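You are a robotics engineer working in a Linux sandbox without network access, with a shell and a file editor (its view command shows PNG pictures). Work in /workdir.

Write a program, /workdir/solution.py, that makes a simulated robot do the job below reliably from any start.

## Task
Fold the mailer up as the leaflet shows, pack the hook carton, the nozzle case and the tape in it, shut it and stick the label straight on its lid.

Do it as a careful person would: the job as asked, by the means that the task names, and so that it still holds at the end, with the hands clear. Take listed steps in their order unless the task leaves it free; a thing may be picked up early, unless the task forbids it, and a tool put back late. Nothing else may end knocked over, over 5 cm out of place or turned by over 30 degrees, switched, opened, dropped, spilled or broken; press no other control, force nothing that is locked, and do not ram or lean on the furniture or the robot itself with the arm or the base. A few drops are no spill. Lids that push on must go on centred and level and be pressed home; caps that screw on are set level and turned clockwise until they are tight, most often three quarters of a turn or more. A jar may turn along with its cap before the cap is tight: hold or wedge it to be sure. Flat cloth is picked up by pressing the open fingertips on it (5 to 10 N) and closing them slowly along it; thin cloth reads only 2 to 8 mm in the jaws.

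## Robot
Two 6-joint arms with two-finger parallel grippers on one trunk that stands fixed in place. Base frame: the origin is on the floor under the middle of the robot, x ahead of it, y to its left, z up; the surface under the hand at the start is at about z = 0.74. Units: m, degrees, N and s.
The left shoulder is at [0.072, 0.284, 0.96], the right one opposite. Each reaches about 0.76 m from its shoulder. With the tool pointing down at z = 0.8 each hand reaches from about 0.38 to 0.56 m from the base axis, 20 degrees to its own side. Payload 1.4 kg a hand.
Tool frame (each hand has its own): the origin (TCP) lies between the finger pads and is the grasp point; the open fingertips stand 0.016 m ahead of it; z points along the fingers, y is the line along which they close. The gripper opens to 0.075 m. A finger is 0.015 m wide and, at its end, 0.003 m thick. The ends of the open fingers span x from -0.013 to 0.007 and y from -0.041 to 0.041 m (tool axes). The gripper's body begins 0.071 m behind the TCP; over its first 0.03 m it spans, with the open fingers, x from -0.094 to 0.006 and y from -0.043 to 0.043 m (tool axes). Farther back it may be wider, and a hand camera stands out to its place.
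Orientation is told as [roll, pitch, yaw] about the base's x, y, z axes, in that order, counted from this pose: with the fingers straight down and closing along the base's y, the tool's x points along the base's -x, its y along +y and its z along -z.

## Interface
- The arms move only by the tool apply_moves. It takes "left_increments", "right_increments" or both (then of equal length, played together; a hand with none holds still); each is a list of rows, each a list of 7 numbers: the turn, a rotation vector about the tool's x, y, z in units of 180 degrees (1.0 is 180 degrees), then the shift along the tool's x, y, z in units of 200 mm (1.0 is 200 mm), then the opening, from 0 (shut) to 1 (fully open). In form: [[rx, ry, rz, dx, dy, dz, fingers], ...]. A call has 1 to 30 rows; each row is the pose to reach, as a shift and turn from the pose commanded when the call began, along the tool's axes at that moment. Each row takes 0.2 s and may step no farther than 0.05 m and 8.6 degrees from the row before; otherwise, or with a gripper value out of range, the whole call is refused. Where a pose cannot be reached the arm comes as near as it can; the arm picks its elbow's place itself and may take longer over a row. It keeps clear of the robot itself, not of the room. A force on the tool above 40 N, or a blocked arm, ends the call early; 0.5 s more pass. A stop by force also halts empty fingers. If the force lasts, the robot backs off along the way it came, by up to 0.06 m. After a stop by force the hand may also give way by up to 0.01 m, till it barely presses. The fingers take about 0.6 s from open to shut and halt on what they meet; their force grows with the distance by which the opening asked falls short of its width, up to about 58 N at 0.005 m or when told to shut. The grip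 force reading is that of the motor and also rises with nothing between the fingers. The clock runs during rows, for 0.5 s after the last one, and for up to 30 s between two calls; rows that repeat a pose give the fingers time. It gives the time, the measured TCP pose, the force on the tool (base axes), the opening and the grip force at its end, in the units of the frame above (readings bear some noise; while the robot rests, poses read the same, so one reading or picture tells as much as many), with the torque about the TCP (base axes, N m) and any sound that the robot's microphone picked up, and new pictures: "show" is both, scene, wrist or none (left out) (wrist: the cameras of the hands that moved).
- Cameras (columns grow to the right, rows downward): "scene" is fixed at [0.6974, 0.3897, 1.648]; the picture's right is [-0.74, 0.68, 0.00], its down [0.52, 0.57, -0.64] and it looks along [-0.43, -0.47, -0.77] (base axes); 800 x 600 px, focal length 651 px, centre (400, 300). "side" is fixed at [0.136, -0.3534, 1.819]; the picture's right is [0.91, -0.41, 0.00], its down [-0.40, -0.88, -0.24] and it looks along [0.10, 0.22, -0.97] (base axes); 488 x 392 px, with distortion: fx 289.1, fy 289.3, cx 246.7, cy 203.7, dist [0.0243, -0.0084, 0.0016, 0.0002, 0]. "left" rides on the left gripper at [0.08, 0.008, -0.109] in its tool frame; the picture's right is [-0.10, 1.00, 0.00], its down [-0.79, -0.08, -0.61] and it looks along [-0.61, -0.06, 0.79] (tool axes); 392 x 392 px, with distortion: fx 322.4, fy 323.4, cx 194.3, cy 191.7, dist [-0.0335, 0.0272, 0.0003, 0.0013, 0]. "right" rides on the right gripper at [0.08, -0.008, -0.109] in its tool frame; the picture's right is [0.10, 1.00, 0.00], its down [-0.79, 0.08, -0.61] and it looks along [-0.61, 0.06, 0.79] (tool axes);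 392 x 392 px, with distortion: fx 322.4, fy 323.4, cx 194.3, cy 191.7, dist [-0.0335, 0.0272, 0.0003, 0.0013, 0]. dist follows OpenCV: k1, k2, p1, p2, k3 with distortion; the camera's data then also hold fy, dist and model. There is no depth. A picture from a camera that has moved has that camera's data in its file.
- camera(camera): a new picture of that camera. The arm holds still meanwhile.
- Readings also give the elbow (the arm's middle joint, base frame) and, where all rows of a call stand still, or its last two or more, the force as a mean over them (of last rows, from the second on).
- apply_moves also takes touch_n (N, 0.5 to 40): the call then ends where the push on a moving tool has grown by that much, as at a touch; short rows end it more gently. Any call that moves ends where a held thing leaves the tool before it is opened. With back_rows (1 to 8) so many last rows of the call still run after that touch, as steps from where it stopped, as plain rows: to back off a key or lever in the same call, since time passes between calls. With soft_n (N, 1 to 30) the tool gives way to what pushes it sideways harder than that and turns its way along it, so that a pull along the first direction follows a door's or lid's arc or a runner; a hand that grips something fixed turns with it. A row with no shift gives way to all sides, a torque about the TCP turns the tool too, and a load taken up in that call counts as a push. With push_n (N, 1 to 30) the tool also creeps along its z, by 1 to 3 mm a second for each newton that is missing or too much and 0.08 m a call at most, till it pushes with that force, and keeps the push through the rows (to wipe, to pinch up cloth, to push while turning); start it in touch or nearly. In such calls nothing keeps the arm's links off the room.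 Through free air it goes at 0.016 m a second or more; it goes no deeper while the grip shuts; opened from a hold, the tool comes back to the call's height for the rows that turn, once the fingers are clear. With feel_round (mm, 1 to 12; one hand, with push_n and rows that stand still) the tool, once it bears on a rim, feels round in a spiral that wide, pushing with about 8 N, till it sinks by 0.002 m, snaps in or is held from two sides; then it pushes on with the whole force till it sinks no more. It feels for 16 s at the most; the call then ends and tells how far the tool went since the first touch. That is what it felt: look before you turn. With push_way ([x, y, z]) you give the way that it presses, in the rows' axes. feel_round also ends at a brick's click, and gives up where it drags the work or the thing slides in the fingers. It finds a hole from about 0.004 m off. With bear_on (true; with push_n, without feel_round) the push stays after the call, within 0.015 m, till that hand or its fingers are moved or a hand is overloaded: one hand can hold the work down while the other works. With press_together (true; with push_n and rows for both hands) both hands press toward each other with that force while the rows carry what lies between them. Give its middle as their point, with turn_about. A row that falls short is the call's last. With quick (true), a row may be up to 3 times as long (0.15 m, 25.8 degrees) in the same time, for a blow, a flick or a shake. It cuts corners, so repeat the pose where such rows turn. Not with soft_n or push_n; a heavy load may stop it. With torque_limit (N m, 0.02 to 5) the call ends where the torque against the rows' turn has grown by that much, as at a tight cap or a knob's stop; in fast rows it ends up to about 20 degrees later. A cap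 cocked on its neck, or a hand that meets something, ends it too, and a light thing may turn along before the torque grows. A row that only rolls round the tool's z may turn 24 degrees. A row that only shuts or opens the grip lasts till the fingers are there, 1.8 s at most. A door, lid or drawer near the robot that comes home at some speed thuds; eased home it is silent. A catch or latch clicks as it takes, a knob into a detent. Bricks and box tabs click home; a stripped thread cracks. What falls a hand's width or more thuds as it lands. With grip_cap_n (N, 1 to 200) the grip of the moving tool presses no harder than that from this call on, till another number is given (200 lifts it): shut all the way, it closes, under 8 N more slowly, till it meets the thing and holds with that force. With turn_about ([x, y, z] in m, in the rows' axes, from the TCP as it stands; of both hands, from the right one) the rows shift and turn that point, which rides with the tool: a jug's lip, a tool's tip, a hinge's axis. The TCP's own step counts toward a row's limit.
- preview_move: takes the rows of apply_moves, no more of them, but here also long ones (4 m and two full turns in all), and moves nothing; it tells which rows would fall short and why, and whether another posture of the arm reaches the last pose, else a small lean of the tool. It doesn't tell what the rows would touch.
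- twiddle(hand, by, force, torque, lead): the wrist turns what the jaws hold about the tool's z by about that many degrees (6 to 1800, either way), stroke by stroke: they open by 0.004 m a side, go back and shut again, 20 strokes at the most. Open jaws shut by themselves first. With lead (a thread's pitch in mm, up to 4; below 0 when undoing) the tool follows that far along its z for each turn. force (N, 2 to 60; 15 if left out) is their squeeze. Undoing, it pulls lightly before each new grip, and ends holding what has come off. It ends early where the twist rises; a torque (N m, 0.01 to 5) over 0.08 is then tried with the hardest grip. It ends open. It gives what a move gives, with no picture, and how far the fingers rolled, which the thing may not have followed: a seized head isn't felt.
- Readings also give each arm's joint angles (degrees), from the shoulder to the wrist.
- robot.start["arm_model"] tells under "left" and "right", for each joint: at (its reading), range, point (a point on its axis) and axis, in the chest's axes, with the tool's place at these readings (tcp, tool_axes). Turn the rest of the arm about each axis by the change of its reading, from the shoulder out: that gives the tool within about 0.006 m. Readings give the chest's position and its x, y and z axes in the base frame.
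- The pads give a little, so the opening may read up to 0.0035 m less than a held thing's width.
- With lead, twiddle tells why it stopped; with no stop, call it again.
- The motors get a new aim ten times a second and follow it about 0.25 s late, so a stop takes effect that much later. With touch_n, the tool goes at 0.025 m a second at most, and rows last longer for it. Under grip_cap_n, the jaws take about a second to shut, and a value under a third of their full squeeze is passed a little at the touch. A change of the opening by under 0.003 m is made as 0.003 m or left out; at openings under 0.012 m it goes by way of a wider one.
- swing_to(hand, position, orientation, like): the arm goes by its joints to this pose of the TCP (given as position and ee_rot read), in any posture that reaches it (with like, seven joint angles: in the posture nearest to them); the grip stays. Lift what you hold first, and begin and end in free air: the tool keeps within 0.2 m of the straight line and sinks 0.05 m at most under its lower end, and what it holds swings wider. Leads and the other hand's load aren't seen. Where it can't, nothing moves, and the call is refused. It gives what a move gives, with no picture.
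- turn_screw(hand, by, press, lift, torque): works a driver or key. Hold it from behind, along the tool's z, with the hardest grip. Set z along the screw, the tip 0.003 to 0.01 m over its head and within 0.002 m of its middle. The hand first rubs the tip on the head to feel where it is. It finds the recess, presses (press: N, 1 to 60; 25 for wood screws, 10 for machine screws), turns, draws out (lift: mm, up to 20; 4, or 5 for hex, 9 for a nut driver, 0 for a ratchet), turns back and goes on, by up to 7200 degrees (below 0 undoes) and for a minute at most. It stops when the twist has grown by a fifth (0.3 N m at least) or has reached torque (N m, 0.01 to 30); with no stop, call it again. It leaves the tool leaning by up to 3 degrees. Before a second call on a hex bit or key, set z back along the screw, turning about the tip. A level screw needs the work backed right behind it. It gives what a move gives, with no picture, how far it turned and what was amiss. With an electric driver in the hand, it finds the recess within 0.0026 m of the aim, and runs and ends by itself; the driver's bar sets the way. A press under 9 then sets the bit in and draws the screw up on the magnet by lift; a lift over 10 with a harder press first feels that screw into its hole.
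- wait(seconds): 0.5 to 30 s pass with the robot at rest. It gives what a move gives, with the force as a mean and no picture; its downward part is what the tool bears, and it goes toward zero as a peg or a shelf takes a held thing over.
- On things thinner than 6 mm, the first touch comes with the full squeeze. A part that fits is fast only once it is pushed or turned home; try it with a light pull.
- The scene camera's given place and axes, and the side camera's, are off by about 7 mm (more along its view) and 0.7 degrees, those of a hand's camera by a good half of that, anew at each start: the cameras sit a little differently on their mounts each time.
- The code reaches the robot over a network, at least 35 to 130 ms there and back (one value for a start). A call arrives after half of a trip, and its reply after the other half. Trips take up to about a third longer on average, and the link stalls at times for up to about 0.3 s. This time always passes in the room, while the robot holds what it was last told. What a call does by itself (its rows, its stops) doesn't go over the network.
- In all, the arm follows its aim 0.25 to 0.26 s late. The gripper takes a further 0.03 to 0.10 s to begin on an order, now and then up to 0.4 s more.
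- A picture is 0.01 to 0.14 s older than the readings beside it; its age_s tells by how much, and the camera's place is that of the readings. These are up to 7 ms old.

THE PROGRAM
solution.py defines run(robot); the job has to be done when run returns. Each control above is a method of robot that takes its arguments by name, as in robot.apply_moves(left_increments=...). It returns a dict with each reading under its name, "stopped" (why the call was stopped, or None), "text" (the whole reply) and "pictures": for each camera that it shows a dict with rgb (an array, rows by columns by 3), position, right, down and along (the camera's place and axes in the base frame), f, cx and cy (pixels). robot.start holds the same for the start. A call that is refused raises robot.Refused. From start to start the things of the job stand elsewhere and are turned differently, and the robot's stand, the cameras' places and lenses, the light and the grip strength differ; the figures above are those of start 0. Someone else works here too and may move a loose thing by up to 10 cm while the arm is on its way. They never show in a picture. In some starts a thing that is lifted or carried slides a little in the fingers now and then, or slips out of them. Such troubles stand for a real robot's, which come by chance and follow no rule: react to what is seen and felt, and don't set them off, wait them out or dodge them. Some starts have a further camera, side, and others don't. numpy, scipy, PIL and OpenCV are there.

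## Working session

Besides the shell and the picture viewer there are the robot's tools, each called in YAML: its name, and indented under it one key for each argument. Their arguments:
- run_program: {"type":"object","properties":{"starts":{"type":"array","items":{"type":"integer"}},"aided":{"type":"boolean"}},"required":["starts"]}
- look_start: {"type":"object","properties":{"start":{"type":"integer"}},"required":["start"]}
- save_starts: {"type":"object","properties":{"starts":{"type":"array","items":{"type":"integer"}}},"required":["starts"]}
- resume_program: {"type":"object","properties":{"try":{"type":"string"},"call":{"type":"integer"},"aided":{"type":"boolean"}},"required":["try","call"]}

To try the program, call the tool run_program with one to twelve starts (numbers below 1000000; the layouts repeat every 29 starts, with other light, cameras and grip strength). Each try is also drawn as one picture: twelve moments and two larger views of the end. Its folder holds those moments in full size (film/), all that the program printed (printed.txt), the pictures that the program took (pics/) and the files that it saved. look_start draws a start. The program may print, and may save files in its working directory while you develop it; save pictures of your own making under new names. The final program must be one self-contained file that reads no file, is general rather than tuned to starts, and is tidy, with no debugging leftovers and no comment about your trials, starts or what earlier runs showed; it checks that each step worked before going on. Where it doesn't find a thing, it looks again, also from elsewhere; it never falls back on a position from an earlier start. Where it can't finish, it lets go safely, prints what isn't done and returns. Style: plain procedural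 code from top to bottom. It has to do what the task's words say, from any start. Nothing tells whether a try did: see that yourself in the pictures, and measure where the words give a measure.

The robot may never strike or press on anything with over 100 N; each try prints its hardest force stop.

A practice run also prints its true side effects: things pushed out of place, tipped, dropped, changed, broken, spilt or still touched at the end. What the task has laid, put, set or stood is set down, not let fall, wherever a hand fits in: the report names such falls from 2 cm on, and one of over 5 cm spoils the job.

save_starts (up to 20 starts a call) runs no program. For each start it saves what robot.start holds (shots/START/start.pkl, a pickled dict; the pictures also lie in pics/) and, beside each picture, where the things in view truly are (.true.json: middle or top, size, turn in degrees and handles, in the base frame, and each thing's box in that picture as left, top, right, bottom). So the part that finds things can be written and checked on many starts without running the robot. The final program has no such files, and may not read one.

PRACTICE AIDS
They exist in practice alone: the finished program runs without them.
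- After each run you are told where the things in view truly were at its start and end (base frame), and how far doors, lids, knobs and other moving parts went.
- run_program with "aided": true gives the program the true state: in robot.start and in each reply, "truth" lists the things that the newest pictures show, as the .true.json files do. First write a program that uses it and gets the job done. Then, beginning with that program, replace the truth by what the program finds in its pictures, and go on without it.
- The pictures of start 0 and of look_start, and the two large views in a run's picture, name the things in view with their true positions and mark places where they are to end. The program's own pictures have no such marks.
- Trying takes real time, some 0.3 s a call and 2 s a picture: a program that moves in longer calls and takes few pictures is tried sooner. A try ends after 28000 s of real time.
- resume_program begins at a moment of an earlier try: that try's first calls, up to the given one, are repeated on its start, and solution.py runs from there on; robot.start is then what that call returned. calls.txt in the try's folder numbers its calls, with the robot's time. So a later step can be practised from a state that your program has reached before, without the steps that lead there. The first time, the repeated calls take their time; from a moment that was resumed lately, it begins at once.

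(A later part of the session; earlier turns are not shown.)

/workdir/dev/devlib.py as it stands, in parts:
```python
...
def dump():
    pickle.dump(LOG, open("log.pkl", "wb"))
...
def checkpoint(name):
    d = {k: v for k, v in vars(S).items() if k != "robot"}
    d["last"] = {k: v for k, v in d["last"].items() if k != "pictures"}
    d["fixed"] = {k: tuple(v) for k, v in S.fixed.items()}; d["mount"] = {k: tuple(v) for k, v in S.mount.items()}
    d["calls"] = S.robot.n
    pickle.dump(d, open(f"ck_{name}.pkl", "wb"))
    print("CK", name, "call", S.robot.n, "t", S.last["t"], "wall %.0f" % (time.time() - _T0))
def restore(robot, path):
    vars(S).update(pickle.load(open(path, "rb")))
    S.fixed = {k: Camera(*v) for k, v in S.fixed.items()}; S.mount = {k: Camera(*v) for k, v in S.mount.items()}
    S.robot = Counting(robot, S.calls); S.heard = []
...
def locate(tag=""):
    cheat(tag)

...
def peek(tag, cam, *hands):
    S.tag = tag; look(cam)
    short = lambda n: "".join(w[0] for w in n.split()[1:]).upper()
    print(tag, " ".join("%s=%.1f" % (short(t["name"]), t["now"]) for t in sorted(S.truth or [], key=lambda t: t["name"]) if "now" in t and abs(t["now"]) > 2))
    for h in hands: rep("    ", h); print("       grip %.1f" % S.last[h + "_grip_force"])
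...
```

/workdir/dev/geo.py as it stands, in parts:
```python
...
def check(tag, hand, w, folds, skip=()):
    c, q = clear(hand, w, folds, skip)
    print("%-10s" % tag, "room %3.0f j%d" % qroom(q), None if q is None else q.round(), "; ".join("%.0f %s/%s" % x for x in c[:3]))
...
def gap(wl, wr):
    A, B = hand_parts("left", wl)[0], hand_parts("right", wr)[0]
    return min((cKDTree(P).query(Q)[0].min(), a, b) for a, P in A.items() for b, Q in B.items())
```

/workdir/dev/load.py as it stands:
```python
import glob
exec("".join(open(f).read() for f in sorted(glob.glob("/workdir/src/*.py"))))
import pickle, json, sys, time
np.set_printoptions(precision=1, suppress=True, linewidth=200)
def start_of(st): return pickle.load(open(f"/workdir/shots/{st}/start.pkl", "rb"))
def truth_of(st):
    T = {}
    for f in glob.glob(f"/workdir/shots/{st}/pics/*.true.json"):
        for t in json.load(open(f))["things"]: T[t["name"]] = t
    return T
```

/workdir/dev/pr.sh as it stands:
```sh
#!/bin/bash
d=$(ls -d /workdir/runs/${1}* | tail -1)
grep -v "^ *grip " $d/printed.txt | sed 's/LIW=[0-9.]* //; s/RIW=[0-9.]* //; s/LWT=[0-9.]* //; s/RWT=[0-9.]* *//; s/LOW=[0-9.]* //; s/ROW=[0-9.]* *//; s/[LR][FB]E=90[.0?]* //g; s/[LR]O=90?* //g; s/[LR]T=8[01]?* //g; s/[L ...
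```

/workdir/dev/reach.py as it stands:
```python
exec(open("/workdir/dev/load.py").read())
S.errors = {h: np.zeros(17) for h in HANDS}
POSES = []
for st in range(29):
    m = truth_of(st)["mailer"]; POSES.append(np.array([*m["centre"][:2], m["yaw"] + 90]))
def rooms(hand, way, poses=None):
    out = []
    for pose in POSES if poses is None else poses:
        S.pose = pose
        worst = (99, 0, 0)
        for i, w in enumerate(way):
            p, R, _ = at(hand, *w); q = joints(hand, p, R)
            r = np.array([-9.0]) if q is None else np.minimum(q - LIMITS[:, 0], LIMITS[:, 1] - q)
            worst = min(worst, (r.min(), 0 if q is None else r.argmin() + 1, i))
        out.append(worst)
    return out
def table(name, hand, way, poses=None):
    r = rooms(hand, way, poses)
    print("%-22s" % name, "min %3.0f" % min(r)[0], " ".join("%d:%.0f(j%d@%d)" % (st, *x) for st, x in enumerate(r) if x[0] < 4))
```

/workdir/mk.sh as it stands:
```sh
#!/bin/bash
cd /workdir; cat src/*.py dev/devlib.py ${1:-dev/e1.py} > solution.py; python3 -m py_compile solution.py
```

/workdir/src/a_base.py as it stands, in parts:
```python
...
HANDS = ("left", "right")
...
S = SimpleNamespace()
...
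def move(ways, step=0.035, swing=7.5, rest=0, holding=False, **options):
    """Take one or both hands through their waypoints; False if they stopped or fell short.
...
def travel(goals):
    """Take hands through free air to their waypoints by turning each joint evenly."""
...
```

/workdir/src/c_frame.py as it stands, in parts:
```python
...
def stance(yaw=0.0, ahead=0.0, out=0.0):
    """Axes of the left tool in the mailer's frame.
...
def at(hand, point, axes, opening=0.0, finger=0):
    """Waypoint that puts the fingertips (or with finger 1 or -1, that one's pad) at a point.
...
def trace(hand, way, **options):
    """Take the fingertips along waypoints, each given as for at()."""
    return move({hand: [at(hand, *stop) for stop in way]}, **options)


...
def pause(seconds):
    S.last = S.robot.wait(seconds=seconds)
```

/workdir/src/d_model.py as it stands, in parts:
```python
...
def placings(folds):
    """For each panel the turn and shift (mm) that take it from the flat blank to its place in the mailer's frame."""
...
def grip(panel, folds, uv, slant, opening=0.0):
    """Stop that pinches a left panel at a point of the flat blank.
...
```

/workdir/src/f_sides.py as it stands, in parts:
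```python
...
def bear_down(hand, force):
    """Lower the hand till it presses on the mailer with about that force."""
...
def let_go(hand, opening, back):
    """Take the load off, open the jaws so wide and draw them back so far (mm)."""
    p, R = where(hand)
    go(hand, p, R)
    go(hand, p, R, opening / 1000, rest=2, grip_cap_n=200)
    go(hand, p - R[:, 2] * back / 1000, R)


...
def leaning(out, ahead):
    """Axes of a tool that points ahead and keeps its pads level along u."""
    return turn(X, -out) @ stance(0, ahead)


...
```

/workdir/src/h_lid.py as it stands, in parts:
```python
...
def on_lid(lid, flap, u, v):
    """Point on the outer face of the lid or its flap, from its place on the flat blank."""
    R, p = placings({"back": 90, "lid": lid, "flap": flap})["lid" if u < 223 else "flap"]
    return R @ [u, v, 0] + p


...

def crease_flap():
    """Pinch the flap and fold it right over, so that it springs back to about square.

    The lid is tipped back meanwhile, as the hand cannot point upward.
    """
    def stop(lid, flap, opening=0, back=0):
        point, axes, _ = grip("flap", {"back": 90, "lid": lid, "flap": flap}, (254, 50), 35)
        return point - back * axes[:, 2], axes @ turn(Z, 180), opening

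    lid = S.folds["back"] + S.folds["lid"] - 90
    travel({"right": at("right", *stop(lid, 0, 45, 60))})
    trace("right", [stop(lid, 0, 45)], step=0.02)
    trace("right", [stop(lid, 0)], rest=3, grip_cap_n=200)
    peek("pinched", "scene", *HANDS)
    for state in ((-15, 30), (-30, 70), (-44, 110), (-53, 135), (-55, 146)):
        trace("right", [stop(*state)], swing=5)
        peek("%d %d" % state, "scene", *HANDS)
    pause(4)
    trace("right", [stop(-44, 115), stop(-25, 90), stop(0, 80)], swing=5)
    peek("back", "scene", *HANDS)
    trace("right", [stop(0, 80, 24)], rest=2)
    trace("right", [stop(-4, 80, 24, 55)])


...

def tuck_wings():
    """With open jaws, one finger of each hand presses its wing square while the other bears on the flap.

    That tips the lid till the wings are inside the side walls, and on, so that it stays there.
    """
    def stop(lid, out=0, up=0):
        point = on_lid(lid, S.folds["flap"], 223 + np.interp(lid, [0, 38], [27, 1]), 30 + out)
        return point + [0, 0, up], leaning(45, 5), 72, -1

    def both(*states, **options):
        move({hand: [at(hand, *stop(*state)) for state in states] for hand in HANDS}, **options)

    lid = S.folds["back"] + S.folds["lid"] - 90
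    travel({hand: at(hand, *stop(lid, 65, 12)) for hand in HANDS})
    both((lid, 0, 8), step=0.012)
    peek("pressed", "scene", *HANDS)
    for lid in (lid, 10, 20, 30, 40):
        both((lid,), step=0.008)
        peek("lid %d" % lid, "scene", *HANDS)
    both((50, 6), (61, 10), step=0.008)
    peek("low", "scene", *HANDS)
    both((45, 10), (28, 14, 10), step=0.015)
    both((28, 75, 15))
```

```bash
cd /workdir && dev/pr.sh 086 | grep -v "^ *[lr] tip" | head -30; cat > dev/e3.py <<'EOF'
def run(robot):
    restore(robot, "/workdir/runs/087_start28/ck_k.pkl")
    locate()
    lid = S.folds["back"] + S.folds["lid"] - 90
    folds = {"back": 90, "lid": lid}
    R, p = placings(folds)["lid"]
    axes = grip("left wing", folds, (176, 120), 22)[1]
    def stop(v, opening, off=1):
        return R @ [178, v, -off] + p, axes, opening, 1
    def both(*states, **options):
        move({hand: [at(hand, *stop(*state)) for state in states] for hand in HANDS}, **options)
    travel({hand: at(hand, *stop(150, 42, 5)) for hand in HANDS})
    both((82, 42, 5), step=0.012)
    peek("square", "scene", *HANDS)
    both((66, 38), (54, 34), step=0.008)
    peek("in", "scene", *HANDS)
    both((52, 0, 9), rest=4, grip_cap_n=10)
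    peek("cap10", "scene", *HANDS)
    trace("right", [stop(52, 0, 7)], rest=4, grip_cap_n=25)
    peek("cap25", "scene", *HANDS)
    pause(10)
    peek("held", "scene", *HANDS)
    both((54, 34), grip_cap_n=200)
    both((70, 40), (130, 42, 5), step=0.015)
    locate("free")
    pause(10)
    locate("later")
    checkpoint("l")
    dump()
EOF
./mk.sh dev/e3.py
```

```text
 t396 moved [-2.1 -0.8] -2 tilt 0 back=89 RW=-16 front=89? LBE=90?
shifted t407 moved [ 2.3 -6.1] -1 tilt 0 back=89 RW=-16? front=89 LBE=90?
pinched BW=89.3 FW=89.3 RLW=-16.3 
-15 30 FW=89.3 L=-5.8 RLW=-16.3 TF=20.5
-30 70 BW=84.8 FW=89.3 L=-16.9 RLW=-16.3 TF=60.9
-44 110 BW=84.7 FW=89.3 L=-29.9 RBE=89.4 RLW=-16.3 TF=101.9
-53 135 BW=84.7 FW=89.3 L=-36.9 RBE=89.4 RLW=-16.3 TF=126.4
-55 146 BW=85.0 FW=89.3 L=-38.4 RBE=89.4 RLW=-16.3 TF=137.4
back BW=91.0 FW=89.4 RLW=-16.3 TF=78.1
flap t432 moved [ 2. -1.] 0 tilt 0 back=91 lid=-9 flap=78 RW=-16 front=89 LBE=90?
free t436 moved [-1. -0.] 0 tilt 0 back=91 lid=-9 flap=78 RW=-16 front=89 LBE=90?
CK j call 343 t 436.2 wall 87
ROOM left [65, 42, 19, -3]
ROOM right [-90]
SHORT None ['right hand out of reach, approached as far as the arm can: row 11 (row 11: joint 4 at its end (1 is at the shoulder); short by 
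```

resume_program:
  try: "087_start28"
  call: 368
  aided: true

```text
start 28: the program ran to its end; ended at 503 s after 20 calls; force stops 0; side effects: none; picture: runs/089_start28/film.png
truly, at the start (base frame, m): mailer middle [0.33, 0.002, 0.741], turned -86.0 degrees; hook carton middle [0.574, -0.285, 0.752], turned -83.0 degrees; mailer inside top [0.334, 0.002, 0.743], turned -86.0 degrees; nozzle case middle [0.494, -0.289, 0.752], turned -93.0 degrees; tape middle [0.414, -0.293, 0.752], turned 93.0 degrees; label middle [0.349, 0.374, 0.815], turned -88.0 degrees; mailer left outer wall middle [0.321, 0.127, 0.741], turned to -0.0 degrees (shut 90.0, open 0.0); mailer left wall top middle [0.319, 0.163, 0.741], turned to 0.0 degrees (shut 90.0, open 0.0); mailer left back ear middle [0.407, 0.121, 0.741], turned to 0.0 degrees (shut 90.0, open 0.0); mailer left front ear middle [0.237, 0.109, 0.741], turned to -0.0 degrees (shut 90.0, open 0.0); mailer left inner wall middle [0.316, 0.198, 0.741], turned to 0.0 degrees (shut 90.0, open 0.0); mailer back wall middle [0.416, 0.007, 0.741], turned to -0.0 degrees (shut 90.0, open 0.0); mailer front wall middle [0.244, -0.004, 0.741], turned to 0.0 degrees (shut 90.0, open 0.0); mailer left lid wing middle [0.494, 0.119, 0.741], turned to 0.0 degrees (shut 90.0, open 0.0); mailer lid middle [0.501, 0.013, 0.741], turned to -0.0 degrees (shut 90.0, open 0.0); mailer right outer wall middle [0.338, -0.124, 0.741], turned to -0.0 degrees (shut 90.0, open 0.0)
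truly, at the end (base frame, m): mailer middle [0.379, -0.006, 0.741], turned -94.0 degrees; hook carton middle [0.386, 0.045, 0.751], turned -9.0 degrees; mailer inside top [0.383, -0.007, 0.743], turned -94.0 degrees; nozzle case middle [0.38, 0.0, 0.751], turned -9.0 degrees; tape middle [0.377, -0.056, 0.751], turned 87.0 degrees; label middle [0.349, 0.374, 0.815], turned -88.0 degrees; mailer right lid wing middle [0.408, -0.107, 0.86], turned to 49.1 degrees (shut 90.0, open 0.0); mailer left lid wing middle [0.423, 0.088, 0.86], turned to 51.2 degrees (shut 90.0, open 0.0); mailer right wall top middle [0.372, -0.096, 0.807], turned to 81.1 degrees (shut 90.0, open 0.0); mailer left wall top middle [0.386, 0.084, 0.807], turned to 80.0 degrees (shut 90.0, open 0.0); mailer left outer wall middle [0.387, 0.087, 0.774], turned to 89.7 degrees (shut 90.0, open 0.0); mailer right outer wall middle [0.372, -0.1, 0.774], turned to 89.6 degrees (shut 90.0, open 0.0); mailer left inner wall middle [0.386, 0.08, 0.776], turned to 99.2 degrees (shut 90.0, open 0.0); mailer lid middle [0.434, -0.011, 0.859], turned to -2.9 degrees (shut 90.0, open 0.0); mailer right inner wall middle [0.373, -0.092, 0.776], turned to 98.2 degrees (shut 90.0, open 0.0); mailer tuck flap middle [0.407, -0.008, 0.918], turned to 78.1 degrees (shut 90.0, open 0.0)
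truly, parts that move: mailer left outer wall turns from 90 (shut) to 0 (open) degrees: -0 at the start, -0 to 89.7 on the way, 89.7 at the end; mailer left wall top turns from 90 (shut) to 0 (open) degrees: 0 at the start, 0 to 80 on the way, 80 at the end; mailer left back ear turns from 90 (shut) to 0 (open) degrees: 0 at the start, 0 to 0 on the way, 0 at the end; mailer left front ear turns from 90 (shut) to 0 (open) degrees: -0 at the start, -0 to -0 on the way, -0 at the end; mailer left inner wall turns from 90 (shut) to 0 (open) degrees: 0 at the start, 0 to 99.3 on the way, 99.2 at the end; mailer back wall turns from 90 (shut) to 0 (open) degrees: -0 at the start, -0 to 91.1 on the way, 91 at the end; mailer front wall turns from 90 (shut) to 0 (open) degrees: 0 at the start, 0 to 89.5 on the way, 89.5 at the end; mailer left lid wing turns from 90 (shut) to 0 (open) degrees: 0 at the start, 0 to 51.4 on the way, 51.2 at the end
 t468 moved [0. 0.] 0 tilt 0 LFE=90? LO=90 LT=80 LI=99 RFE=90? RO=90 RT=81 RI=98 back=91 lid=-4 flap=78 RBE=90? RW=46 front=89? LBE=90? LW=51
square BW=91.1 FW=89.5 LIW=99.2 LLW=51.4 LOW=89.7 LWT=80.0 L=-2.2 RIW=98.2 RLW=49.3 ROW=89.6 RWT=81.1 TF=78.1
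     l tip [ 43.9  83.  125.5] lag [ 1.5  1.  -0.6] rot [ 0.2 -0.1  0.1] F [-2.6  1.1  0.5] op 42.0 
       grip 0.0
     r tip [ 42.1 -83.3 126. ] lag [-0.2 -1.3 -0.1] rot [-0.2  0.1 -0. ] F [ 4.9 -0.4 -1.5] op 42.0 
       grip 0.1
in BW=91.1 FW=89.5 LIW=99.2 LLW=51.2 LOW=89.7 LWT=80.0 L=-2.2 RIW=98.2 RLW=49.1 ROW=89.6 RWT=81.1 TF=78.1
     l tip [ 42.1  54.1 126.6] lag [-0.2  0.1  0.5] rot [-0.1  0.1 -0. ] F [ 4.8  1.3 -0.7] op 33.9 
       grip 0.0
     r tip [ 41.8 -54.9 127.7] lag [-0.5 -0.9  1.6] rot [ 0.2 -0.3 -0.2] F [ 0.2 -1.1  1.2] op 33.9 
       grip 0.0
cap10 BW=91.1 FW=89.5 LIW=99.2 LLW=51.2 LOW=89.7 LWT=80.0 L=-3.0 RIW=98.2 RLW=49.1 ROW=89.6 RWT=81.1 TF=78.1
     l tip [ 66.2  51.8 124.3] lag [-1.1 -0.2 -0.7] rot [-0.1 -0.1  0. ] F [ 2.1  1.1 -0.4] op 4.2 
       grip 0.0
     r tip [ 66.6 -53.2 125.2] lag [-0.7 -1.2  0.3] rot [-0.  -0.   0.1] F [-5.9 -0.3  1. ] op 3.9 
       grip 0.1
cap25 BW=91.1 FW=89.5 LIW=99.2 LLW=51.2 LOW=89.7 LWT=80.0 L=-3.0 RIW=98.2 RLW=49.1 ROW=89.6 RWT=81.1 TF=78.1
     l tip [ 66.1  51.7 124. ] lag [-1.2 -0.3 -1. ] rot [-0.1 -0.2  0. ] F [-0.7 -0.   0.4] op 0.0 
       grip 29.3
     r tip [ 64.  -52.9 124.3] lag [-1.3 -0.9 -0.7] rot [-0.   0.2  0.2] F [ 2.4  0.  -0.9] op 0.0 
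       grip 32.3
held BW=91.1 FW=89.5 LIW=99.2 LLW=51.2 LOW=89.7 LWT=80.0 L=-3.0 RIW=98.2 RLW=49.1 ROW=89.6 RWT=81.1 TF=78.1
     l tip [ 65.7  51.9 123.8] lag [-1.6 -0.1 -1.2] rot [-0.1 -0.1  0. ] F [0.  1.3 1.2] op 0.0 
       grip 28.4
     r tip [ 63.9 -52.9 124.5] lag [-1.4 -0.9 -0.5] rot [-0.   0.2  0.2] F [ 1.6 -0.1  0. ] op 0.0 
       grip 32.9
free t492 moved [-44.8  -5.1] -1 tilt 0 LFE=90? LO=90 LT=80 LI=99 RFE=90? RO=90 RT=81 RI=98 back=91 lid=-3 flap=78 RBE=90? RW=49 front=89? LBE=90? LW=51
later t503 moved [0. 0.] 0 tilt 0 LFE=90? LO=90 LT=80 LI=99 RFE=90? RO=90 RT=81 RI=98 back=91 lid=-3 flap=78 RBE=90? RW=49 front=89? LBE=90? LW=51
CK l call 388 t 502.7 wall 36
```

```bash
cd /workdir && cat > dev/e3.py <<'EOF'
def take_side(hand):
    axes = leaning(0, 48)
    travel({hand: at(hand, (-60, 110, 130), axes, 26)})
    trace(hand, [((-35, 90, 95), axes, 26)])
    trace(hand, [((-14, 90, 48), axes, 26)], step=0.015)
    trace(hand, [((-14, 90, 48), axes, 0)], rest=3, grip_cap_n=200)
    bear_down(hand, 20)

def flatten(hand, cap, secs):
    lid = S.folds["back"] + S.folds["lid"] - 90
    folds = {"back": 90, "lid": lid}
    R, p = placings(folds)["lid"]
    axes = grip("left wing", folds, (176, 120), 22)[1]
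    def stop(v, opening, off=1):
        return R @ [178, v, -off] + p, axes, opening, 1
    travel({hand: at(hand, *stop(150, 42, 5))})
    trace(hand, [stop(82, 42, 5)], step=0.012)
    peek("square", "scene", hand)
    trace(hand, [stop(66, 38), stop(54, 34)], step=0.008)
    peek("in", "scene", hand)
    trace(hand, [stop(52, 0, -9)], rest=4, grip_cap_n=cap)
    peek("cap", "scene", hand)
    pause(secs)
    peek("held", "scene", hand)
    trace(hand, [stop(54, 34)], grip_cap_n=200)
    trace(hand, [stop(70, 40), stop(130, 42, 5)], step=0.015)
    locate("free")

def run(robot):
    restore(robot, "/workdir/runs/087_start28/ck_k.pkl")
    locate()
    take_side("left")
    locate("held")
    flatten("right", 10, 2)
    flatten("right", 10, 15)
    flatten("right", 25, 2)
    flatten("right", 200, 2)
    checkpoint("l")
    dump()
EOF
./mk.sh dev/e3.py
```

```text
(no output)
```

resume_program:
  try: "087_start28"
  call: 368
  aided: true

```text
start 28: the program ran to its end; ended at 542 s after 62 calls; force stops 0; side effects: order box left side is still touched; order box left inner is still touched; picture: runs/090_start28/film.png
truly, at the start (base frame, m): mailer middle [0.33, 0.002, 0.741], turned -86.0 degrees; hook carton middle [0.574, -0.285, 0.752], turned -83.0 degrees; mailer inside top [0.334, 0.002, 0.743], turned -86.0 degrees; nozzle case middle [0.494, -0.289, 0.752], turned -93.0 degrees; tape middle [0.414, -0.293, 0.752], turned 93.0 degrees; label middle [0.349, 0.374, 0.815], turned -88.0 degrees; mailer left outer wall middle [0.321, 0.127, 0.741], turned to -0.0 degrees (shut 90.0, open 0.0); mailer left wall top middle [0.319, 0.163, 0.741], turned to 0.0 degrees (shut 90.0, open 0.0); mailer left back ear middle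 [0.407, 0.121, 0.741], turned to 0.0 degrees (shut 90.0, open 0.0); mailer left front ear middle [0.237, 0.109, 0.741], turned to -0.0 degrees (shut 90.0, open 0.0); mailer left inner wall middle [0.316, 0.198, 0.741], turned to 0.0 degrees (shut 90.0, open 0.0); mailer back wall middle [0.416, 0.007, 0.741], turned to -0.0 degrees (shut 90.0, open 0.0); mailer front wall middle [0.244, -0.004, 0.741], turned to 0.0 degrees (shut 90.0, open 0.0); mailer left lid wing middle [0.494, 0.119, 0.741], turned to 0.0 degrees (shut 90.0, open 0.0); mailer lid middle [0.501, 0.013, 0.741], turned to -0.0 degrees (shut 90.0, open 0.0); mailer right outer wall middle [0.338, -0.124, 0.741], turned to -0.0 degrees (shut 90.0, open 0.0)
truly, at the end (base frame, m): mailer middle [0.431, -0.01, 0.742], turned -93.0 degrees; hook carton middle [0.438, 0.042, 0.751], turned -8.0 degrees; mailer inside top [0.435, -0.01, 0.743], turned -93.0 degrees; nozzle case middle [0.433, -0.003, 0.751], turned -8.0 degrees; tape middle [0.401, -0.043, 0.751], turned 23.0 degrees; label middle [0.349, 0.374, 0.815], turned -88.0 degrees; mailer left wall top middle [0.436, 0.08, 0.807], turned to 78.9 degrees (shut 90.0, open 0.0); mailer left front ear middle [0.406, 0.082, 0.773], turned to 89.5 degrees (shut 90.0, open 0.0); mailer left inner wall middle [0.436, 0.077, 0.776], turned to 101.4 degrees (shut 90.0, open 0.0); mailer left outer wall middle [0.436, 0.084, 0.774], turned to 89.7 degrees (shut 90.0, open 0.0); mailer right lid wing middle [0.46, -0.087, 0.861], turned to 103.5 degrees (shut 90.0, open 0.0); mailer left lid wing middle [0.474, 0.086, 0.86], turned to 50.6 degrees (shut 90.0, open 0.0); mailer right wall top middle [0.426, -0.1, 0.808], turned to 81.1 degrees (shut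 90.0, open 0.0); mailer front wall middle [0.377, -0.007, 0.774], turned to 89.6 degrees (shut 90.0, open 0.0); mailer right outer wall middle [0.426, -0.103, 0.775], turned to 89.6 degrees (shut 90.0, open 0.0); mailer back wall middle [0.484, -0.013, 0.774], turned to 90.9 degrees (shut 90.0, open 0.0)
truly, parts that move: mailer left outer wall turns from 90 (shut) to 0 (open) degrees: -0 at the start, -0 to 90.4 on the way, 89.7 at the end; mailer left wall top turns from 90 (shut) to 0 (open) degrees: 0 at the start, 0 to 80 on the way, 78.9 at the end; mailer left back ear turns from 90 (shut) to 0 (open) degrees: 0 at the start, 0 to 0 on the way, 0 at the end; mailer left front ear turns from 90 (shut) to 0 (open) degrees: -0 at the start, -0 to 89.5 on the way, 89.5 at the end; mailer left inner wall turns from 90 (shut) to 0 (open) degrees: 0 at the start, 0 to 101.4 on the way, 101.4 at the end; mailer back wall turns from 90 (shut) to 0 (open) degrees: -0 at the start, -0 to 90.9 on the way, 90.9 at the end; mailer front wall turns from 90 (shut) to 0 (open) degrees: 0 at the start, 0 to 89.6 on the way, 89.6 at the end; mailer left lid wing turns from 90 (shut) to 0 (open) degrees: 0 at the start, 0 to 50.6 on the way, 50.6 at the end
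172.0 RWT=81.1 TF=63.9
     r tip [ 52.  -52.8 126.6] lag [ 2.8 -0.8  0.8] rot [-0.2 -1.4 -0.1] F [ 0.3 -2.4  1.8] op 6.6 
       grip 6.2
held FW=89.5 LIW=100.8 LLW=50.6 LOW=90.3 LWT=79.5 L=-2.6 RIW=98.2 RLW=172.0 RWT=81.1 TF=62.2
     r tip [ 51.7 -53.1 126.4] lag [ 2.4 -1.1  0.6] rot [ 0.  -1.4 -0.3] F [ 2.2 -1.8 -0.4] op 6.0 
       grip 13.0
free t517 moved [0. 0.] 0 tilt 0 LFE=90? LO=90 LT=79 LI=101 RFE=90? RO=90 RT=81 RI=98 back=91 lid=-4? flap=78? RBE=90? RW=104 front=90 LBE=90? LW=51
square FW=89.5 LIW=101.1 LLW=50.6 LOW=89.7 LWT=79.2 L=-3.8 RIW=98.2 RLW=103.5 ROW=89.6 RWT=81.1
     r tip [ 40.8 -81.4 126.8] lag [-1.5  0.6  0.7] rot [0.2 0.1 0.3] F [ 3.2  0.4 -0.5] op 43.2 
       grip 0.0
in FW=89.5 LIW=101.1 LLW=50.6 LOW=89.7 LWT=79.2 L=-4.5 RIW=98.2 RLW=131.6 RWT=81.1 TF=64.2
     r tip [ 41.2 -55.4 127.5] lag [-1.1 -1.4  1.4] rot [-0.1 -0.1  0.1] F [-3.2 -1.7  0.8] op 34.2 
       grip 0.5
cap FW=89.5 LIW=100.9 LLW=50.6 LOW=90.4 LWT=79.4 L=-4.1 RIW=98.2 RLW=167.6 RWT=81.1 TF=56.6
     r tip [ 51.6 -52.6 128.3] lag [ 2.3 -0.6  2.5] rot [ 0.1 -1.3  0.1] F [-3.  -0.6  0.4] op 9.6 
       grip 6.7
held FW=89.5 LIW=101.0 LLW=50.6 LOW=90.3 LWT=79.4 L=-2.9 RIW=98.2 RLW=172.0 RWT=81.1 TF=49.1
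     r tip [ 51.5 -52.8 129. ] lag [ 2.2 -0.8  3.2] rot [ 0.4 -1.6  0.2] F [ 2.9 -1.5 -0.7] op 6.0 
       grip 24.1
free t529 moved [ 1. -1.] 0 tilt 0 LFE=90? LO=90 LT=79 LI=101 RFE=90? RO=90 RT=81 RI=98 back=91 lid=-4? flap=78? RBE=90? RW=104 front=90 LBE=90? LW=51
square FW=89.5 LIW=101.2 LLW=50.6 LOW=89.7 LWT=79.1 L=-4.4 RIW=98.2 RLW=103.5 ROW=89.6 RWT=81.1
     r tip [ 40.9 -81.1 126.7] lag [-1.3  0.9  0.6] rot [0.1 0.1 0.4] F [ 3.   0.6 -0.4] op 42.9 
       grip 0.2
in FW=89.5 LIW=101.2 LLW=50.6 LOW=89.7 LWT=79.1 L=-5.3 RIW=98.2 RLW=131.5 RWT=81.1 TF=64.2
     r tip [ 41.4 -54.8 127.5] lag [-0.8 -0.8  1.4] rot [-0.1 -0.   0.3] F [ 1.9 -0.9  0.9] op 33.9 
       grip 0.1
cap FW=89.5 LIW=101.2 LLW=50.6 LOW=90.3 LWT=79.1 L=-3.4 RIW=98.2 RLW=172.0 RWT=81.1 TF=62.1
     r tip [ 51.8 -53.1 127.9] lag [ 2.6 -1.1  2.1] rot [ 0.1 -1.2 -0.1] F [ 0.2 -0.7  0.2] op 6.3 
       grip 8.9
held FW=89.5 LIW=101.2 LLW=50.6 LOW=90.3 LWT=79.1 L=-3.4 RIW=98.2 RLW=172.0 RWT=81.1 TF=62.1
     r tip [ 51.9 -53.1 127.9] lag [ 2.7 -1.1  2.1] rot [ 0.1 -1.2 -0.1] F [ 0.6 -0.8  0.4] op 6.3 
       grip 9.0
free t542 moved [0. 0.] 0 tilt 0 LFE=90? LO=90 LT=79 LI=101 RFE=90? RO=90 RT=81 RI=98 back=91 lid=-4? flap=78? RBE=90? RW=104 front=90 LBE=90? LW=51
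CK l call 430 t 542.0 wall 201
```

```bash
cd /workdir && dev/pr.sh 090; ls runs | tail -3
```

```text
 t468 moved [0. 0.] 0 tilt 0 back=91 lid=-4 flap=78 RW=46 front=89? LW=51
held t476 moved [ 4.3 -6.8] 0 tilt 0 LI=101 back=91 lid=-4? flap=78? RW=46 front=90 LW=51
square FW=89.5 LLW=50.6 L=-3.7 RLW=87.4 
 r tip [ 42.5 -84.3 125.8] lag [ 0.1 -2.3 -0.3] rot [-0.3 0.2 -0.3] F [ 4.1 -3.4 -0.8] op 42.0 
in FW=89.5 LLW=50.6 L=-3.7 RLW=127.0 TF=78.1
 r tip [ 42.1 -56.2 125.2] lag [-0.3 -2.2 -0.9] rot [-0.4 0.2 -0.5] F [ 2.2 -2.5 0. ] op 34.2 
cap FW=89.5 LLW=50.6 RLW=172.0 TF=76.3
 r tip [ 52.1 -52.8 125.7] lag [ 2.7 -0.8 -0.1] rot [-0.3 -1.6 -0.3] F [-4.6 -1. -0.1] op 6.0 
held FW=89.5 LLW=50.6 RLW=172.0 TF=76.3
 r tip [ 52. -52.9 125.8] lag [ 2.6 -0.9 -0. ] rot [-0.3 -1.5 -0.2] F [ 0.6 -1.1 -0.2] op 6.0 
free t490 moved [2. 1.1] 0 tilt 0 LT=79 LI=101 back=91 lid=-4? flap=78? RW=97 front=90 LW=51
square FW=89.5 LLW=50.6 L=-4.0 RLW=96.7 
 r tip [ 41.5 -81.5 126.5] lag [-0.7 0.5 0.4] rot [ 0.1 -0.1 0. ] F [ 2.8 -0.5 -0.8] op 42.9 
in FW=89.5 LLW=50.6 L=-4.7 RLW=132.5 TF=76.2
 r tip [ 40.7 -54.9 126.9] lag [-1.5 -0.9 0.8] rot [-0. 0.3 -0.2] F [-0.8 -1. 1.4] op 34.2 
cap FW=89.5 LLW=50.6 L=-3.0 RLW=172.0 TF=63.9
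 r tip [ 52. -52.8 126.6] lag [ 2.8 -0.8 0.8] rot [-0.2 -1.4 -0.1] F [ 0.3 -2.4 1.8] op 6.6 
held FW=89.5 LLW=50.6 L=-2.6 RLW=172.0 TF=62.2
 r tip [ 51.7 -53.1 126.4] lag [ 2.4 -1.1 0.6] rot [ 0. -1.4 -0.3] F [ 2.2 -1.8 -0.4] op 6.0 
free t517 moved [0. 0.] 0 tilt 0 LT=79 LI=101 back=91 lid=-4? flap=78? RW=104 front=90 LW=51
square FW=89.5 LLW=50.6 L=-3.8 RLW=103.5 
 r tip [ 40.8 -81.4 126.8] lag [-1.5 0.6 0.7] rot [0.2 0.1 0.3] F [ 3.2 0.4 -0.5] op 43.2 
in FW=89.5 LLW=50.6 L=-4.5 RLW=131.6 TF=64.2
 r tip [ 41.2 -55.4 127.5] lag [-1.1 -1.4 1.4] rot [-0.1 -0.1 0.1] F [-3.2 -1.7 0.8] op 34.2 
cap FW=89.5 LLW=50.6 L=-4.1 RLW=167.6 TF=56.6
 r tip [ 51.6 -52.6 128.3] lag [ 2.3 -0.6 2.5] rot [ 0.1 -1.3 0.1] F [-3. -0.6 0.4] op 9.6 
held FW=89.5 LLW=50.6 L=-2.9 RLW=172.0 TF=49.1
 r tip [ 51.5 -52.8 129. ] lag [ 2.2 -0.8 3.2] rot [ 0.4 -1.6 0.2] F [ 2.9 -1.5 -0.7] op 6.0 
free t529 moved [ 1. -1.] 0 tilt 0 LT=79 LI=101 back=91 lid=-4? flap=78? RW=104 front=90 LW=51
square FW=89.5 LLW=50.6 L=-4.4 RLW=103.5 
 r tip [ 40.9 -81.1 126.7] lag [-1.3 0.9 0.6] rot [0.1 0.1 0.4] F [ 3. 0.6 -0.4] op 42.9 
in FW=89.5 LLW=50.6 L=-5.3 RLW=131.5 TF=64.2
 r tip [ 41.4 -54.8 127.5] lag [-0.8 -0.8 1.4] rot [-0.1 -0. 0.3] F [ 1.9 -0.9 0.9] op 33.9 
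cap FW=89.5 LLW=50.6 L=-3.4 RLW=172.0 TF=62.1
 r tip [ 51.8 -53.1 127.9] lag [ 2.6 -1.1 2.1] rot [ 0.1 -1.2 -0.1] F [ 0.2 -0.7 0.2] op 6.3 
held FW=89.5 LLW=50.6 L=-3.4 RLW=172.0 TF=62.1
 r tip [ 51.9 -53.1 127.9] lag [ 2.7 -1.1 2.1] rot [ 0.1 -1.2 -0.1] F [ 0.6 -0.8 0.4] op 6.3 
free t542 moved [0. 0.] 0 tilt 0 LT=79 LI=101 back=91 lid=-4? flap=78? RW=104 front=90 LW=51
CK l call 430 t 542.0 wall 201
088_start28
089_start28
090_start28
```

```bash
cd /workdir && python3 - <<'EOF'
import pickle, numpy as np
L = pickle.load(open("runs/090_start28/log.pkl", "rb"))
for i, e in enumerate(L):
    T = {t["name"]: t for t in e["truth"] or []}
    print(i, e["tag"], e["name"], e["t"], [(n[:4], T[n]["centre"], T[n]["yaw"], T[n]["tilt"]) for n in ("mailer", "tape") if n in T])
EOF
python3 dev/show.py 090 "[2,3,6,8,9,27]" 330 3
```

```text
0  scene 467.7 [('mail', [0.424, -0.003, 0.741], -93.0, 0), ('tape', [0.426, -0.053, 0.751], 90.0, 0)]
1  side 467.7 [('mail', [0.424, -0.003, 0.741], -93.0, 0), ('tape', [0.426, -0.053, 0.751], 90.0, 0)]
2 held scene 476.4 [('mail', [0.428, -0.01, 0.742], -93.0, 0), ('tape', [0.43, -0.06, 0.751], 89.0, 0)]
3 held side 476.4 [('mail', [0.428, -0.01, 0.741], -93.0, 0), ('tape', [0.43, -0.06, 0.751], 89.0, 0)]
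4 square scene 480.9 [('mail', [0.429, -0.01, 0.742], -93.0, 0), ('tape', [0.399, -0.044, 0.752], 23.0, 0)]
5 in scene 482.6 [('mail', [0.43, -0.009, 0.743], -93.0, 1), ('tape', [0.401, -0.044, 0.753], 24.0, 1)]
6 cap scene 484.9 [('mail', [0.43, -0.009, 0.743], -93.0, 1), ('tape', [0.4, -0.044, 0.753], 24.0, 1)]
7 held scene 487.6 [('mail', [0.43, -0.009, 0.743], -93.0, 1), ('tape', [0.4, -0.044, 0.753], 24.0, 1)]
8 free scene 490.3 [('mail', [0.43, -0.009, 0.742], -93.0, 0), ('tape', [0.4, -0.044, 0.751], 23.0, 0)]
9 free side 490.3 [('mail', [0.43, -0.009, 0.742], -93.0, 0), ('tape', [0.4, -0.044, 0.751], 23.0, 0)]
10 square scene 493.7 [('mail', [0.43, -0.009, 0.742], -93.0, 0), ('tape', [0.4, -0.044, 0.751], 23.0, 0)]
11 in scene 495.3 [('mail', [0.43, -0.009, 0.742], -93.0, 0), ('tape', [0.4, -0.044, 0.751], 23.0, 0)]
12 cap scene 497.8 [('mail', [0.43, -0.01, 0.743], -93.0, 1), ('tape', [0.401, -0.043, 0.753], 23.0, 1)]
13 held scene 513.5 [('mail', [0.43, -0.009, 0.743], -93.0, 1), ('tape', [0.401, -0.043, 0.753], 23.0, 1)]
14 free scene 516.7 [('mail', [0.43, -0.009, 0.742], -93.0, 0), ('tape', [0.401, -0.043, 0.751], 23.0, 0)]
15 free side 516.7 [('mail', [0.43, -0.009, 0.742], -93.0, 0), ('tape', [0.401, -0.043, 0.751], 23.0, 0)]
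16 square scene 520.1 [('mail', [0.43, -0.009, 0.742], -93.0, 0), ('tape', [0.401, -0.043, 0.751], 23.0, 0)]
17 in scene 521.8 [('mail', [0.431, -0.009, 0.742], -93.0, 0), ('tape', [0.401, -0.043, 0.751], 23.0, 0)]
18 cap scene 523.5 [('mail', [0.431, -0.01, 0.743], -93.0, 1), ('tape', [0.401, -0.043, 0.753], 23.0, 1)]
19 held scene 526.1 [('mail', [0.431, -0.01, 0.743], -93.0, 1), ('tape', [0.401, -0.043, 0.753], 23.0, 1)]
20 free scene 529.3 [('mail', [0.431, -0.01, 0.742], -93.0, 0), ('tape', [0.401, -0.043, 0.751], 23.0, 0)]
21 free side 529.3 [('mail', [0.431, -0.01, 0.742], -93.0, 0), ('tape', [0.401, -0.043, 0.751], 23.0, 0)]
22 square scene 532.8 [('mail', [0.431, -0.01, 0.742], -93.0, 0), ('tape', [0.401, -0.043, 0.751], 23.0, 0)]
23 in scene 534.5 [('mail', [0.431, -0.01, 0.742], -93.0, 0), ('tape', [0.401, -0.043, 0.751], 23.0, 0)]
24 cap scene 536.1 [('mail', [0.431, -0.01, 0.743], -93.0, 1), ('tape', [0.401, -0.043, 0.753], 23.0, 1)]
25 held scene 538.8 [('mail', [0.431, -0.01, 0.743], -93.0, 1), ('tape', [0.401, -0.043, 0.753], 23.0, 1)]
26 free scene 542.0 [('mail', [0.431, -0.01, 0.742], -93.0, 0), ('tape', [0.401, -0.043, 0.751], 23.0, 0)]
27 free side 542.0 [('mail', [0.431, -0.01, 0.742], -93.0, 0), ('tape', [0.401, -0.043, 0.751], 23.0, 0)]
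```

View /workdir/v/a.png

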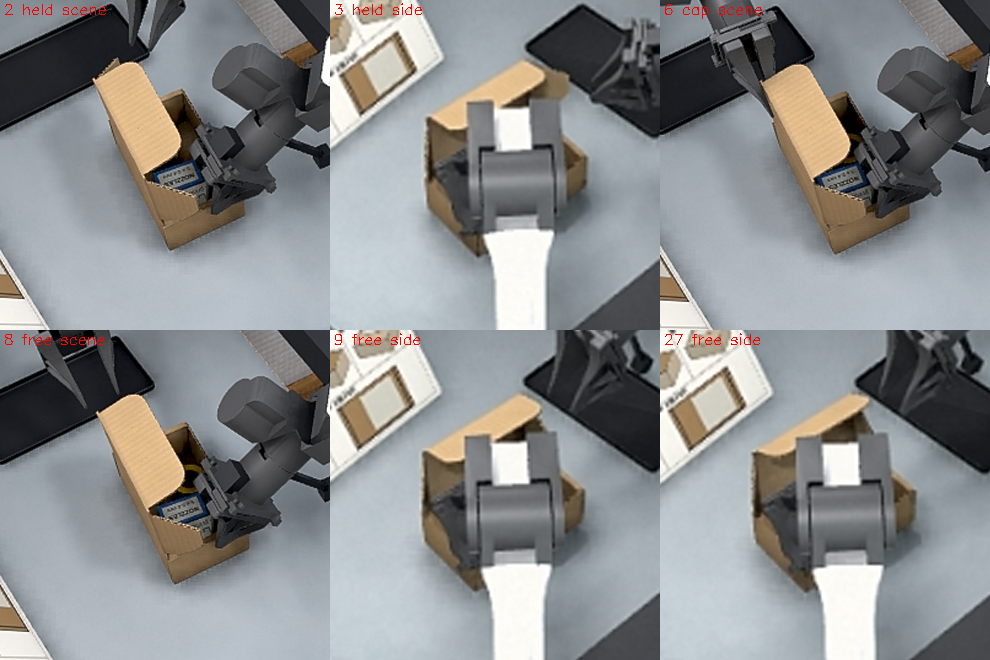

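```bash
cd /workdir && python3 - <<'EOF'
import pickle, numpy as np
L = pickle.load(open("runs/088_start28/log.pkl", "rb"))
for i, e in enumerate(L):
    T = {t["name"]: t for t in e["truth"] or []}
    print(i, e["tag"], e["name"], e["t"], [(n[:4], T[n]["centre"], T[n]["yaw"], T[n]["tilt"]) for n in ("mailer", "tape", "nozzle case") if n in T])
EOF
ls runs/090_start28
```

```text
0  scene 467.7 [('mail', [0.424, -0.003, 0.741], -93.0, 0), ('tape', [0.426, -0.053, 0.751], 90.0, 0), ('nozz', [0.426, 0.003, 0.751], -8.0, 0)]
1  side 467.7 [('mail', [0.424, -0.003, 0.741], -93.0, 0), ('tape', [0.426, -0.053, 0.751], 90.0, 0), ('nozz', [0.426, 0.003, 0.751], -8.0, 0)]
2 pressed scene 472.9 [('mail', [0.423, -0.003, 0.741], -93.0, 0), ('tape', [0.426, -0.053, 0.751], 90.0, 0)]
3 lid -2 scene 473.8 [('mail', [0.423, -0.003, 0.741], -93.0, 0), ('tape', [0.426, -0.053, 0.751], 90.0, 0)]
4 lid 10 scene 475.1 [('mail', [0.423, -0.003, 0.741], -93.0, 0), ('tape', [0.426, -0.053, 0.751], 90.0, 0)]
5 lid 20 scene 476.2 [('mail', [0.423, -0.003, 0.741], -93.0, 0), ('tape', [0.425, -0.053, 0.751], 90.0, 0)]
6 lid 30 scene 477.3 [('mail', [0.423, -0.003, 0.741], -93.0, 0), ('tape', [0.425, -0.053, 0.751], 90.0, 0)]
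7 lid 40 scene 478.4 [('mail', [0.423, -0.003, 0.741], -93.0, 0), ('tape', [0.425, -0.053, 0.751], 90.0, 0)]
8 low scene 480.3 [('mail', [0.423, -0.003, 0.741], -93.0, 0), ('tape', [0.393, -0.037, 0.751], 19.0, 0)]
9 tucked scene 483.0 [('mail', [0.436, -0.001, 0.741], -95.0, 0), ('tape', [0.405, -0.034, 0.751], 17.0, 0), ('nozz', [0.44, 0.006, 0.751], -10.0, 0)]
10 tucked side 483.0 [('mail', [0.436, -0.001, 0.741], -95.0, 0), ('tape', [0.405, -0.034, 0.751], 17.0, 0), ('nozz', [0.44, 0.006, 0.751], -10.0, 0)]
calls.txt
ck_l.pkl
film
film.png
log.pkl
pics
printed.txt
solution.py
```

```bash
cd /workdir && python3 - <<'EOF'
s = open("src/h_lid.py").read()
s = s[:s.index("def tuck_wings")]
a, b = s.index("def take_side"), s.index("def crease_flap")
s = s[:a] + '''def take_side(hand):
    """Pinch a finished side wall from above and bear down on it."""
    axes = leaning(0, 48)
    travel({hand: at(hand, (-60, 110, 130), axes, 26)})
    trace(hand, [((-35, 90, 95), axes, 26)])
    trace(hand, [((-14, 90, 48), axes, 26)], step=0.015)
    trace(hand, [((-14, 90, 48), axes, 0)], rest=3, grip_cap_n=200)
    bear_down(hand, 20)


''' + s[b:] + '''def flatten_wing(hand, gap):
    """Push a creased wing in with one finger and squeeze it toward the lid, so that it springs back to square."""
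    def stop(v, opening, off=1):
        return R @ [166, v, -off] + p, axes, opening, 1

    folds = {"back": 90, "lid": S.folds["back"] + S.folds["lid"] - 90}
    R, p = placings(folds)["lid"]
    axes = grip("left wing", folds, (176, 120), 22)[1]
    travel({hand: at(hand, *stop(145, 40, 5))})
    trace(hand, [stop(82, 40, 5), stop(68, 34), stop(59, 28)], step=0.012)
    peek("in", "scene", hand)
    trace(hand, [stop(58, gap)], rest=6)
    peek("squeezed", "scene", hand)
    trace(hand, [stop(60, 30), stop(72, 40, 3), stop(130, 40, 5)], step=0.015)


RIM_STANCE = stance(-30, 10, 28)


def hold_rim(hand):
    """Bear on the top of a side wall, clear of the lid."""
    travel({hand: at(hand, (-5, 125, 110), RIM_STANCE)})
    trace(hand, [((-5, 90, 80), RIM_STANCE)])
    trace(hand, [((-5, 90, 66), RIM_STANCE)], step=0.005)
    bear_down(hand, 20)


def shut_lid(hand):
    """Tip the lid with one finger and fold the flap under with the other, so that it enters. Press the lid home."""
    def behind(lid, u, ahead=0, opening=75, off=0):
        return on_lid(lid, 0, u, 30) + [off, 0, 0], stance(-90, ahead, 15), opening, 1

    def astride(lid, flap):
        back, front = on_lid(lid, flap, 185, 30), on_lid(lid, flap, 261, 30)
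        return back, stance(-90, lid + flap / 2 - 90, 15), np.linalg.norm(back - front), 1

    lid = S.folds["back"] + S.folds["lid"] - 90
    point, axes, opening, finger = behind(lid, 203, off=10)
    travel({hand: at(hand, point + [0, 15, 50], axes, opening, finger)})
    trace(hand, [behind(lid, 203, off=10)], step=0.02)
    for lid in (10, 22, 34):
        trace(hand, [behind(lid, 198)], step=0.012)
        peek("lid %d" % lid, "scene", *HANDS)
    trace(hand, [behind(46, 186, 8)], step=0.012)
    peek("46", "scene", *HANDS)
    trace(hand, [astride(47, 116)], rest=3)
    peek("astride", "scene", *HANDS)
    trace(hand, [astride(55, 116), astride(63, 116)], step=0.008)
    peek("63", "scene", *HANDS)
    trace(hand, [behind(64, 190, 0, 58), behind(67, 205, 0, 58)], step=0.008)
    peek("67", "scene", *HANDS)
    trace(hand, [behind(lid, 207, 0, 58) for lid in (78, 90)], step=0.008)
    peek("90", "scene", *HANDS)
    bear_down(hand, 12)
    peek("pressed", "scene", *HANDS)
    trace(hand, [behind(50, 207, 0, 58)], step=0.015)
'''
open("src/h_lid.py", "w").write(s)
EOF
cat > dev/e3.py <<'EOF'
def run(robot):
    restore(robot, "/workdir/runs/090_start28/ck_l.pkl")
    locate()
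    take_side("right")
    let_go("left", 26, 70)
    locate("swapped")
    flatten_wing("left", 12)
    locate("left wing")
    hold_rim("left")
    let_go("right", 26, 70)
    locate("rim"); checkpoint("m")
    shut_lid("right")
    locate("shut"); checkpoint("n")
    dump()
EOF
./mk.sh dev/e3.py; cat > dev/t10.py <<'EOF'
exec(open("/workdir/dev/geo.py").read())
S.pose = np.array([0.43, 0, 0]); 
BOX = {"front": 90, "back": 90}
for h in HANDS: BOX.update({h + " outer": 90, h + " top": 81, h + " inner": 98, h + " front ear": 90, h + " back ear": 90})
def F(lid, flap, w=90): return {**BOX, "lid": lid, "flap": flap, "left wing": w, "right wing": w}
def behind(lid, u, ahead=0, opening=75, off=0):
    return on_lid(lid, 0, u, 30) + [off, 0, 0], stance(-90, ahead, 15), opening, 1
def astride(lid, flap):
    back, front = on_lid(lid, flap, 185, 30), on_lid(lid, flap, 261, 30)
    return back, stance(-90, lid + flap / 2 - 90, 15), np.linalg.norm(back - front), 1
rim = ((-5, 90, 66), RIM_STANCE)
for f, w in [(F(-4, 78), behind(-4, 203, off=10)), (F(22, 78), behind(22, 198)), (F(46, 78), behind(46, 186, 8)), (F(47, 116), astride(47, 116)), (F(63, 116), astride(63, 116)), (F(67, 105), behind(67, 205, 0, 58)), (F(90, 90), behind(90, 207, 0, 58))]:
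    check("r", "right", w, f, ("lid",)); check("  l", "left", rim, f, ("top", "outer", "inner", "front ear", "back ear")); print("   gap", gap(rim, w))
side = ((-14, 90, 48), leaning(0, 48)); print(gap(side, side), gap(rim, side))
EOF
python3 dev/t10.py
```

```text
r          room  16 j4 [ 33.  50.  50.  72.  78. -56.] 7 finger/flap; 40 finger/right wing; 45 house/flap
  l        room  63 j4 [ 21.  32. 103.  25.  67.  -7.] 0 finger/left wing; 0 house/flap; 10 house/lid
   gap (np.float64(52.60312961257486), 'house', 'house')
r          room  27 j4 [ 37.  38.  72.  61.  78. -53.] 5 finger/flap; 39 finger/right wing; 58 house/flap
  l        room  63 j4 [ 21.  32. 103.  25.  67.  -7.] 0 finger/left wing; 0 finger/lid; 9 house/lid
   gap (np.float64(45.17272345001875), 'house', 'house')
r          room  47 j4 [ 40.  30.  93.  41.  84. -50.] 0 finger/flap; 38 finger/front; 41 finger/right wing
  l        room  63 j4 [ 21.  32. 103.  25.  67.  -7.] 0 finger/left wing; 1 finger/lid; 24 house/lid
   gap (np.float64(44.5662390355084), 'house', 'house')
r          room  55 j4 [ 41.  28.  97.  33.  88. -51.] 0 finger/flap; 36 finger/front; 40 finger/right wing
  l        room  63 j4 [ 21.  32. 103.  25.  67.  -7.] 0 finger/left wing; 1 finger/lid; 25 house/lid
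   gap (np.float64(43.37251874011962), 'house', 'house')
r          room  57 j3 [ 47.  23. 118.   6. 101. -51.] 0 finger/flap; 11 finger/front; 40 finger/right wing
  l        room  63 j4 [ 21.  32. 103.  25.  67.  -7.] 0 finger/left wing; 1 finger/lid; 28 finger/flap
   gap (np.float64(59.87647595541124), 'house', 'house')
r          room  40 j4 [ 40.  32.  90.  48.  79. -49.] 16 finger/flap; 42 finger/right wing; 43 finger/front
  l        room  63 j4 [ 21.  32. 103.  25.  67.  -7.] 0 finger/left wing; 1 finger/lid; 32 finger/flap
   gap (np.float64(44.9621762861765), 'house', 'house')
r          room  48 j4 [ 41.  34.  96.  40.  79. -48.] 15 finger/flap; 18 finger/front; 43 finger/right wing
  l        room  63 j4 [ 21.  32. 103.  25.  67.  -7.] 3 finger/lid; 4 finger/left wing; 38 finger/flap
   gap (np.float64(41.92853376434375), 'house', 'house')
(np.float64(56.10937530970443), 'arm', 'arm') (np.float64(115.68350547995631), 'house', 'house')
```

```bash
cd /workdir && sed -i 's/^RIM_STANCE = .*/RIM_STANCE = stance(0, 15, 30)/' src/h_lid.py && python3 dev/t10.py | grep -v "^r" | cut -c1-130 | head -14; ./mk.sh dev/e3.py
```

```text
  l        room  64 j5 [ 18.  30. 110.  16.  66.  19.] 11 finger/left wing; 19 house/flap; 19 house/lid
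   gap (np.float64(88.24317370489402), 'house', 'house')
  l        room  64 j5 [ 18.  30. 110.  16.  66.  19.] 5 finger/left wing; 16 house/lid; 19 house/left wing
   gap (np.float64(85.3795350833704), 'house', 'house')
  l        room  64 j5 [ 18.  30. 110.  16.  66.  19.] 3 finger/left wing; 13 finger/lid; 26 house/lid
   gap (np.float64(76.96957067772006), 'house', 'house')
  l        room  64 j5 [ 18.  30. 110.  16.  66.  19.] 3 finger/left wing; 13 finger/lid; 24 finger/flap
   gap (np.float64(76.96854390807371), 'house', 'house')
  l        room  64 j5 [ 18.  30. 110.  16.  66.  19.] 3 finger/left wing; 10 finger/lid; 27 finger/flap
   gap (np.float64(70.5700906044093), 'house', 'house')
  l        room  64 j5 [ 18.  30. 110.  16.  66.  19.] 3 finger/left wing; 9 finger/lid; 30 finger/flap
   gap (np.float64(71.92443837447611), 'house', 'house')
  l        room  64 j5 [ 18.  30. 110.  16.  66.  19.] 3 finger/left wing; 5 finger/lid; 38 finger/flap
   gap (np.float64(59.516877039000974), 'house', 'house')
```

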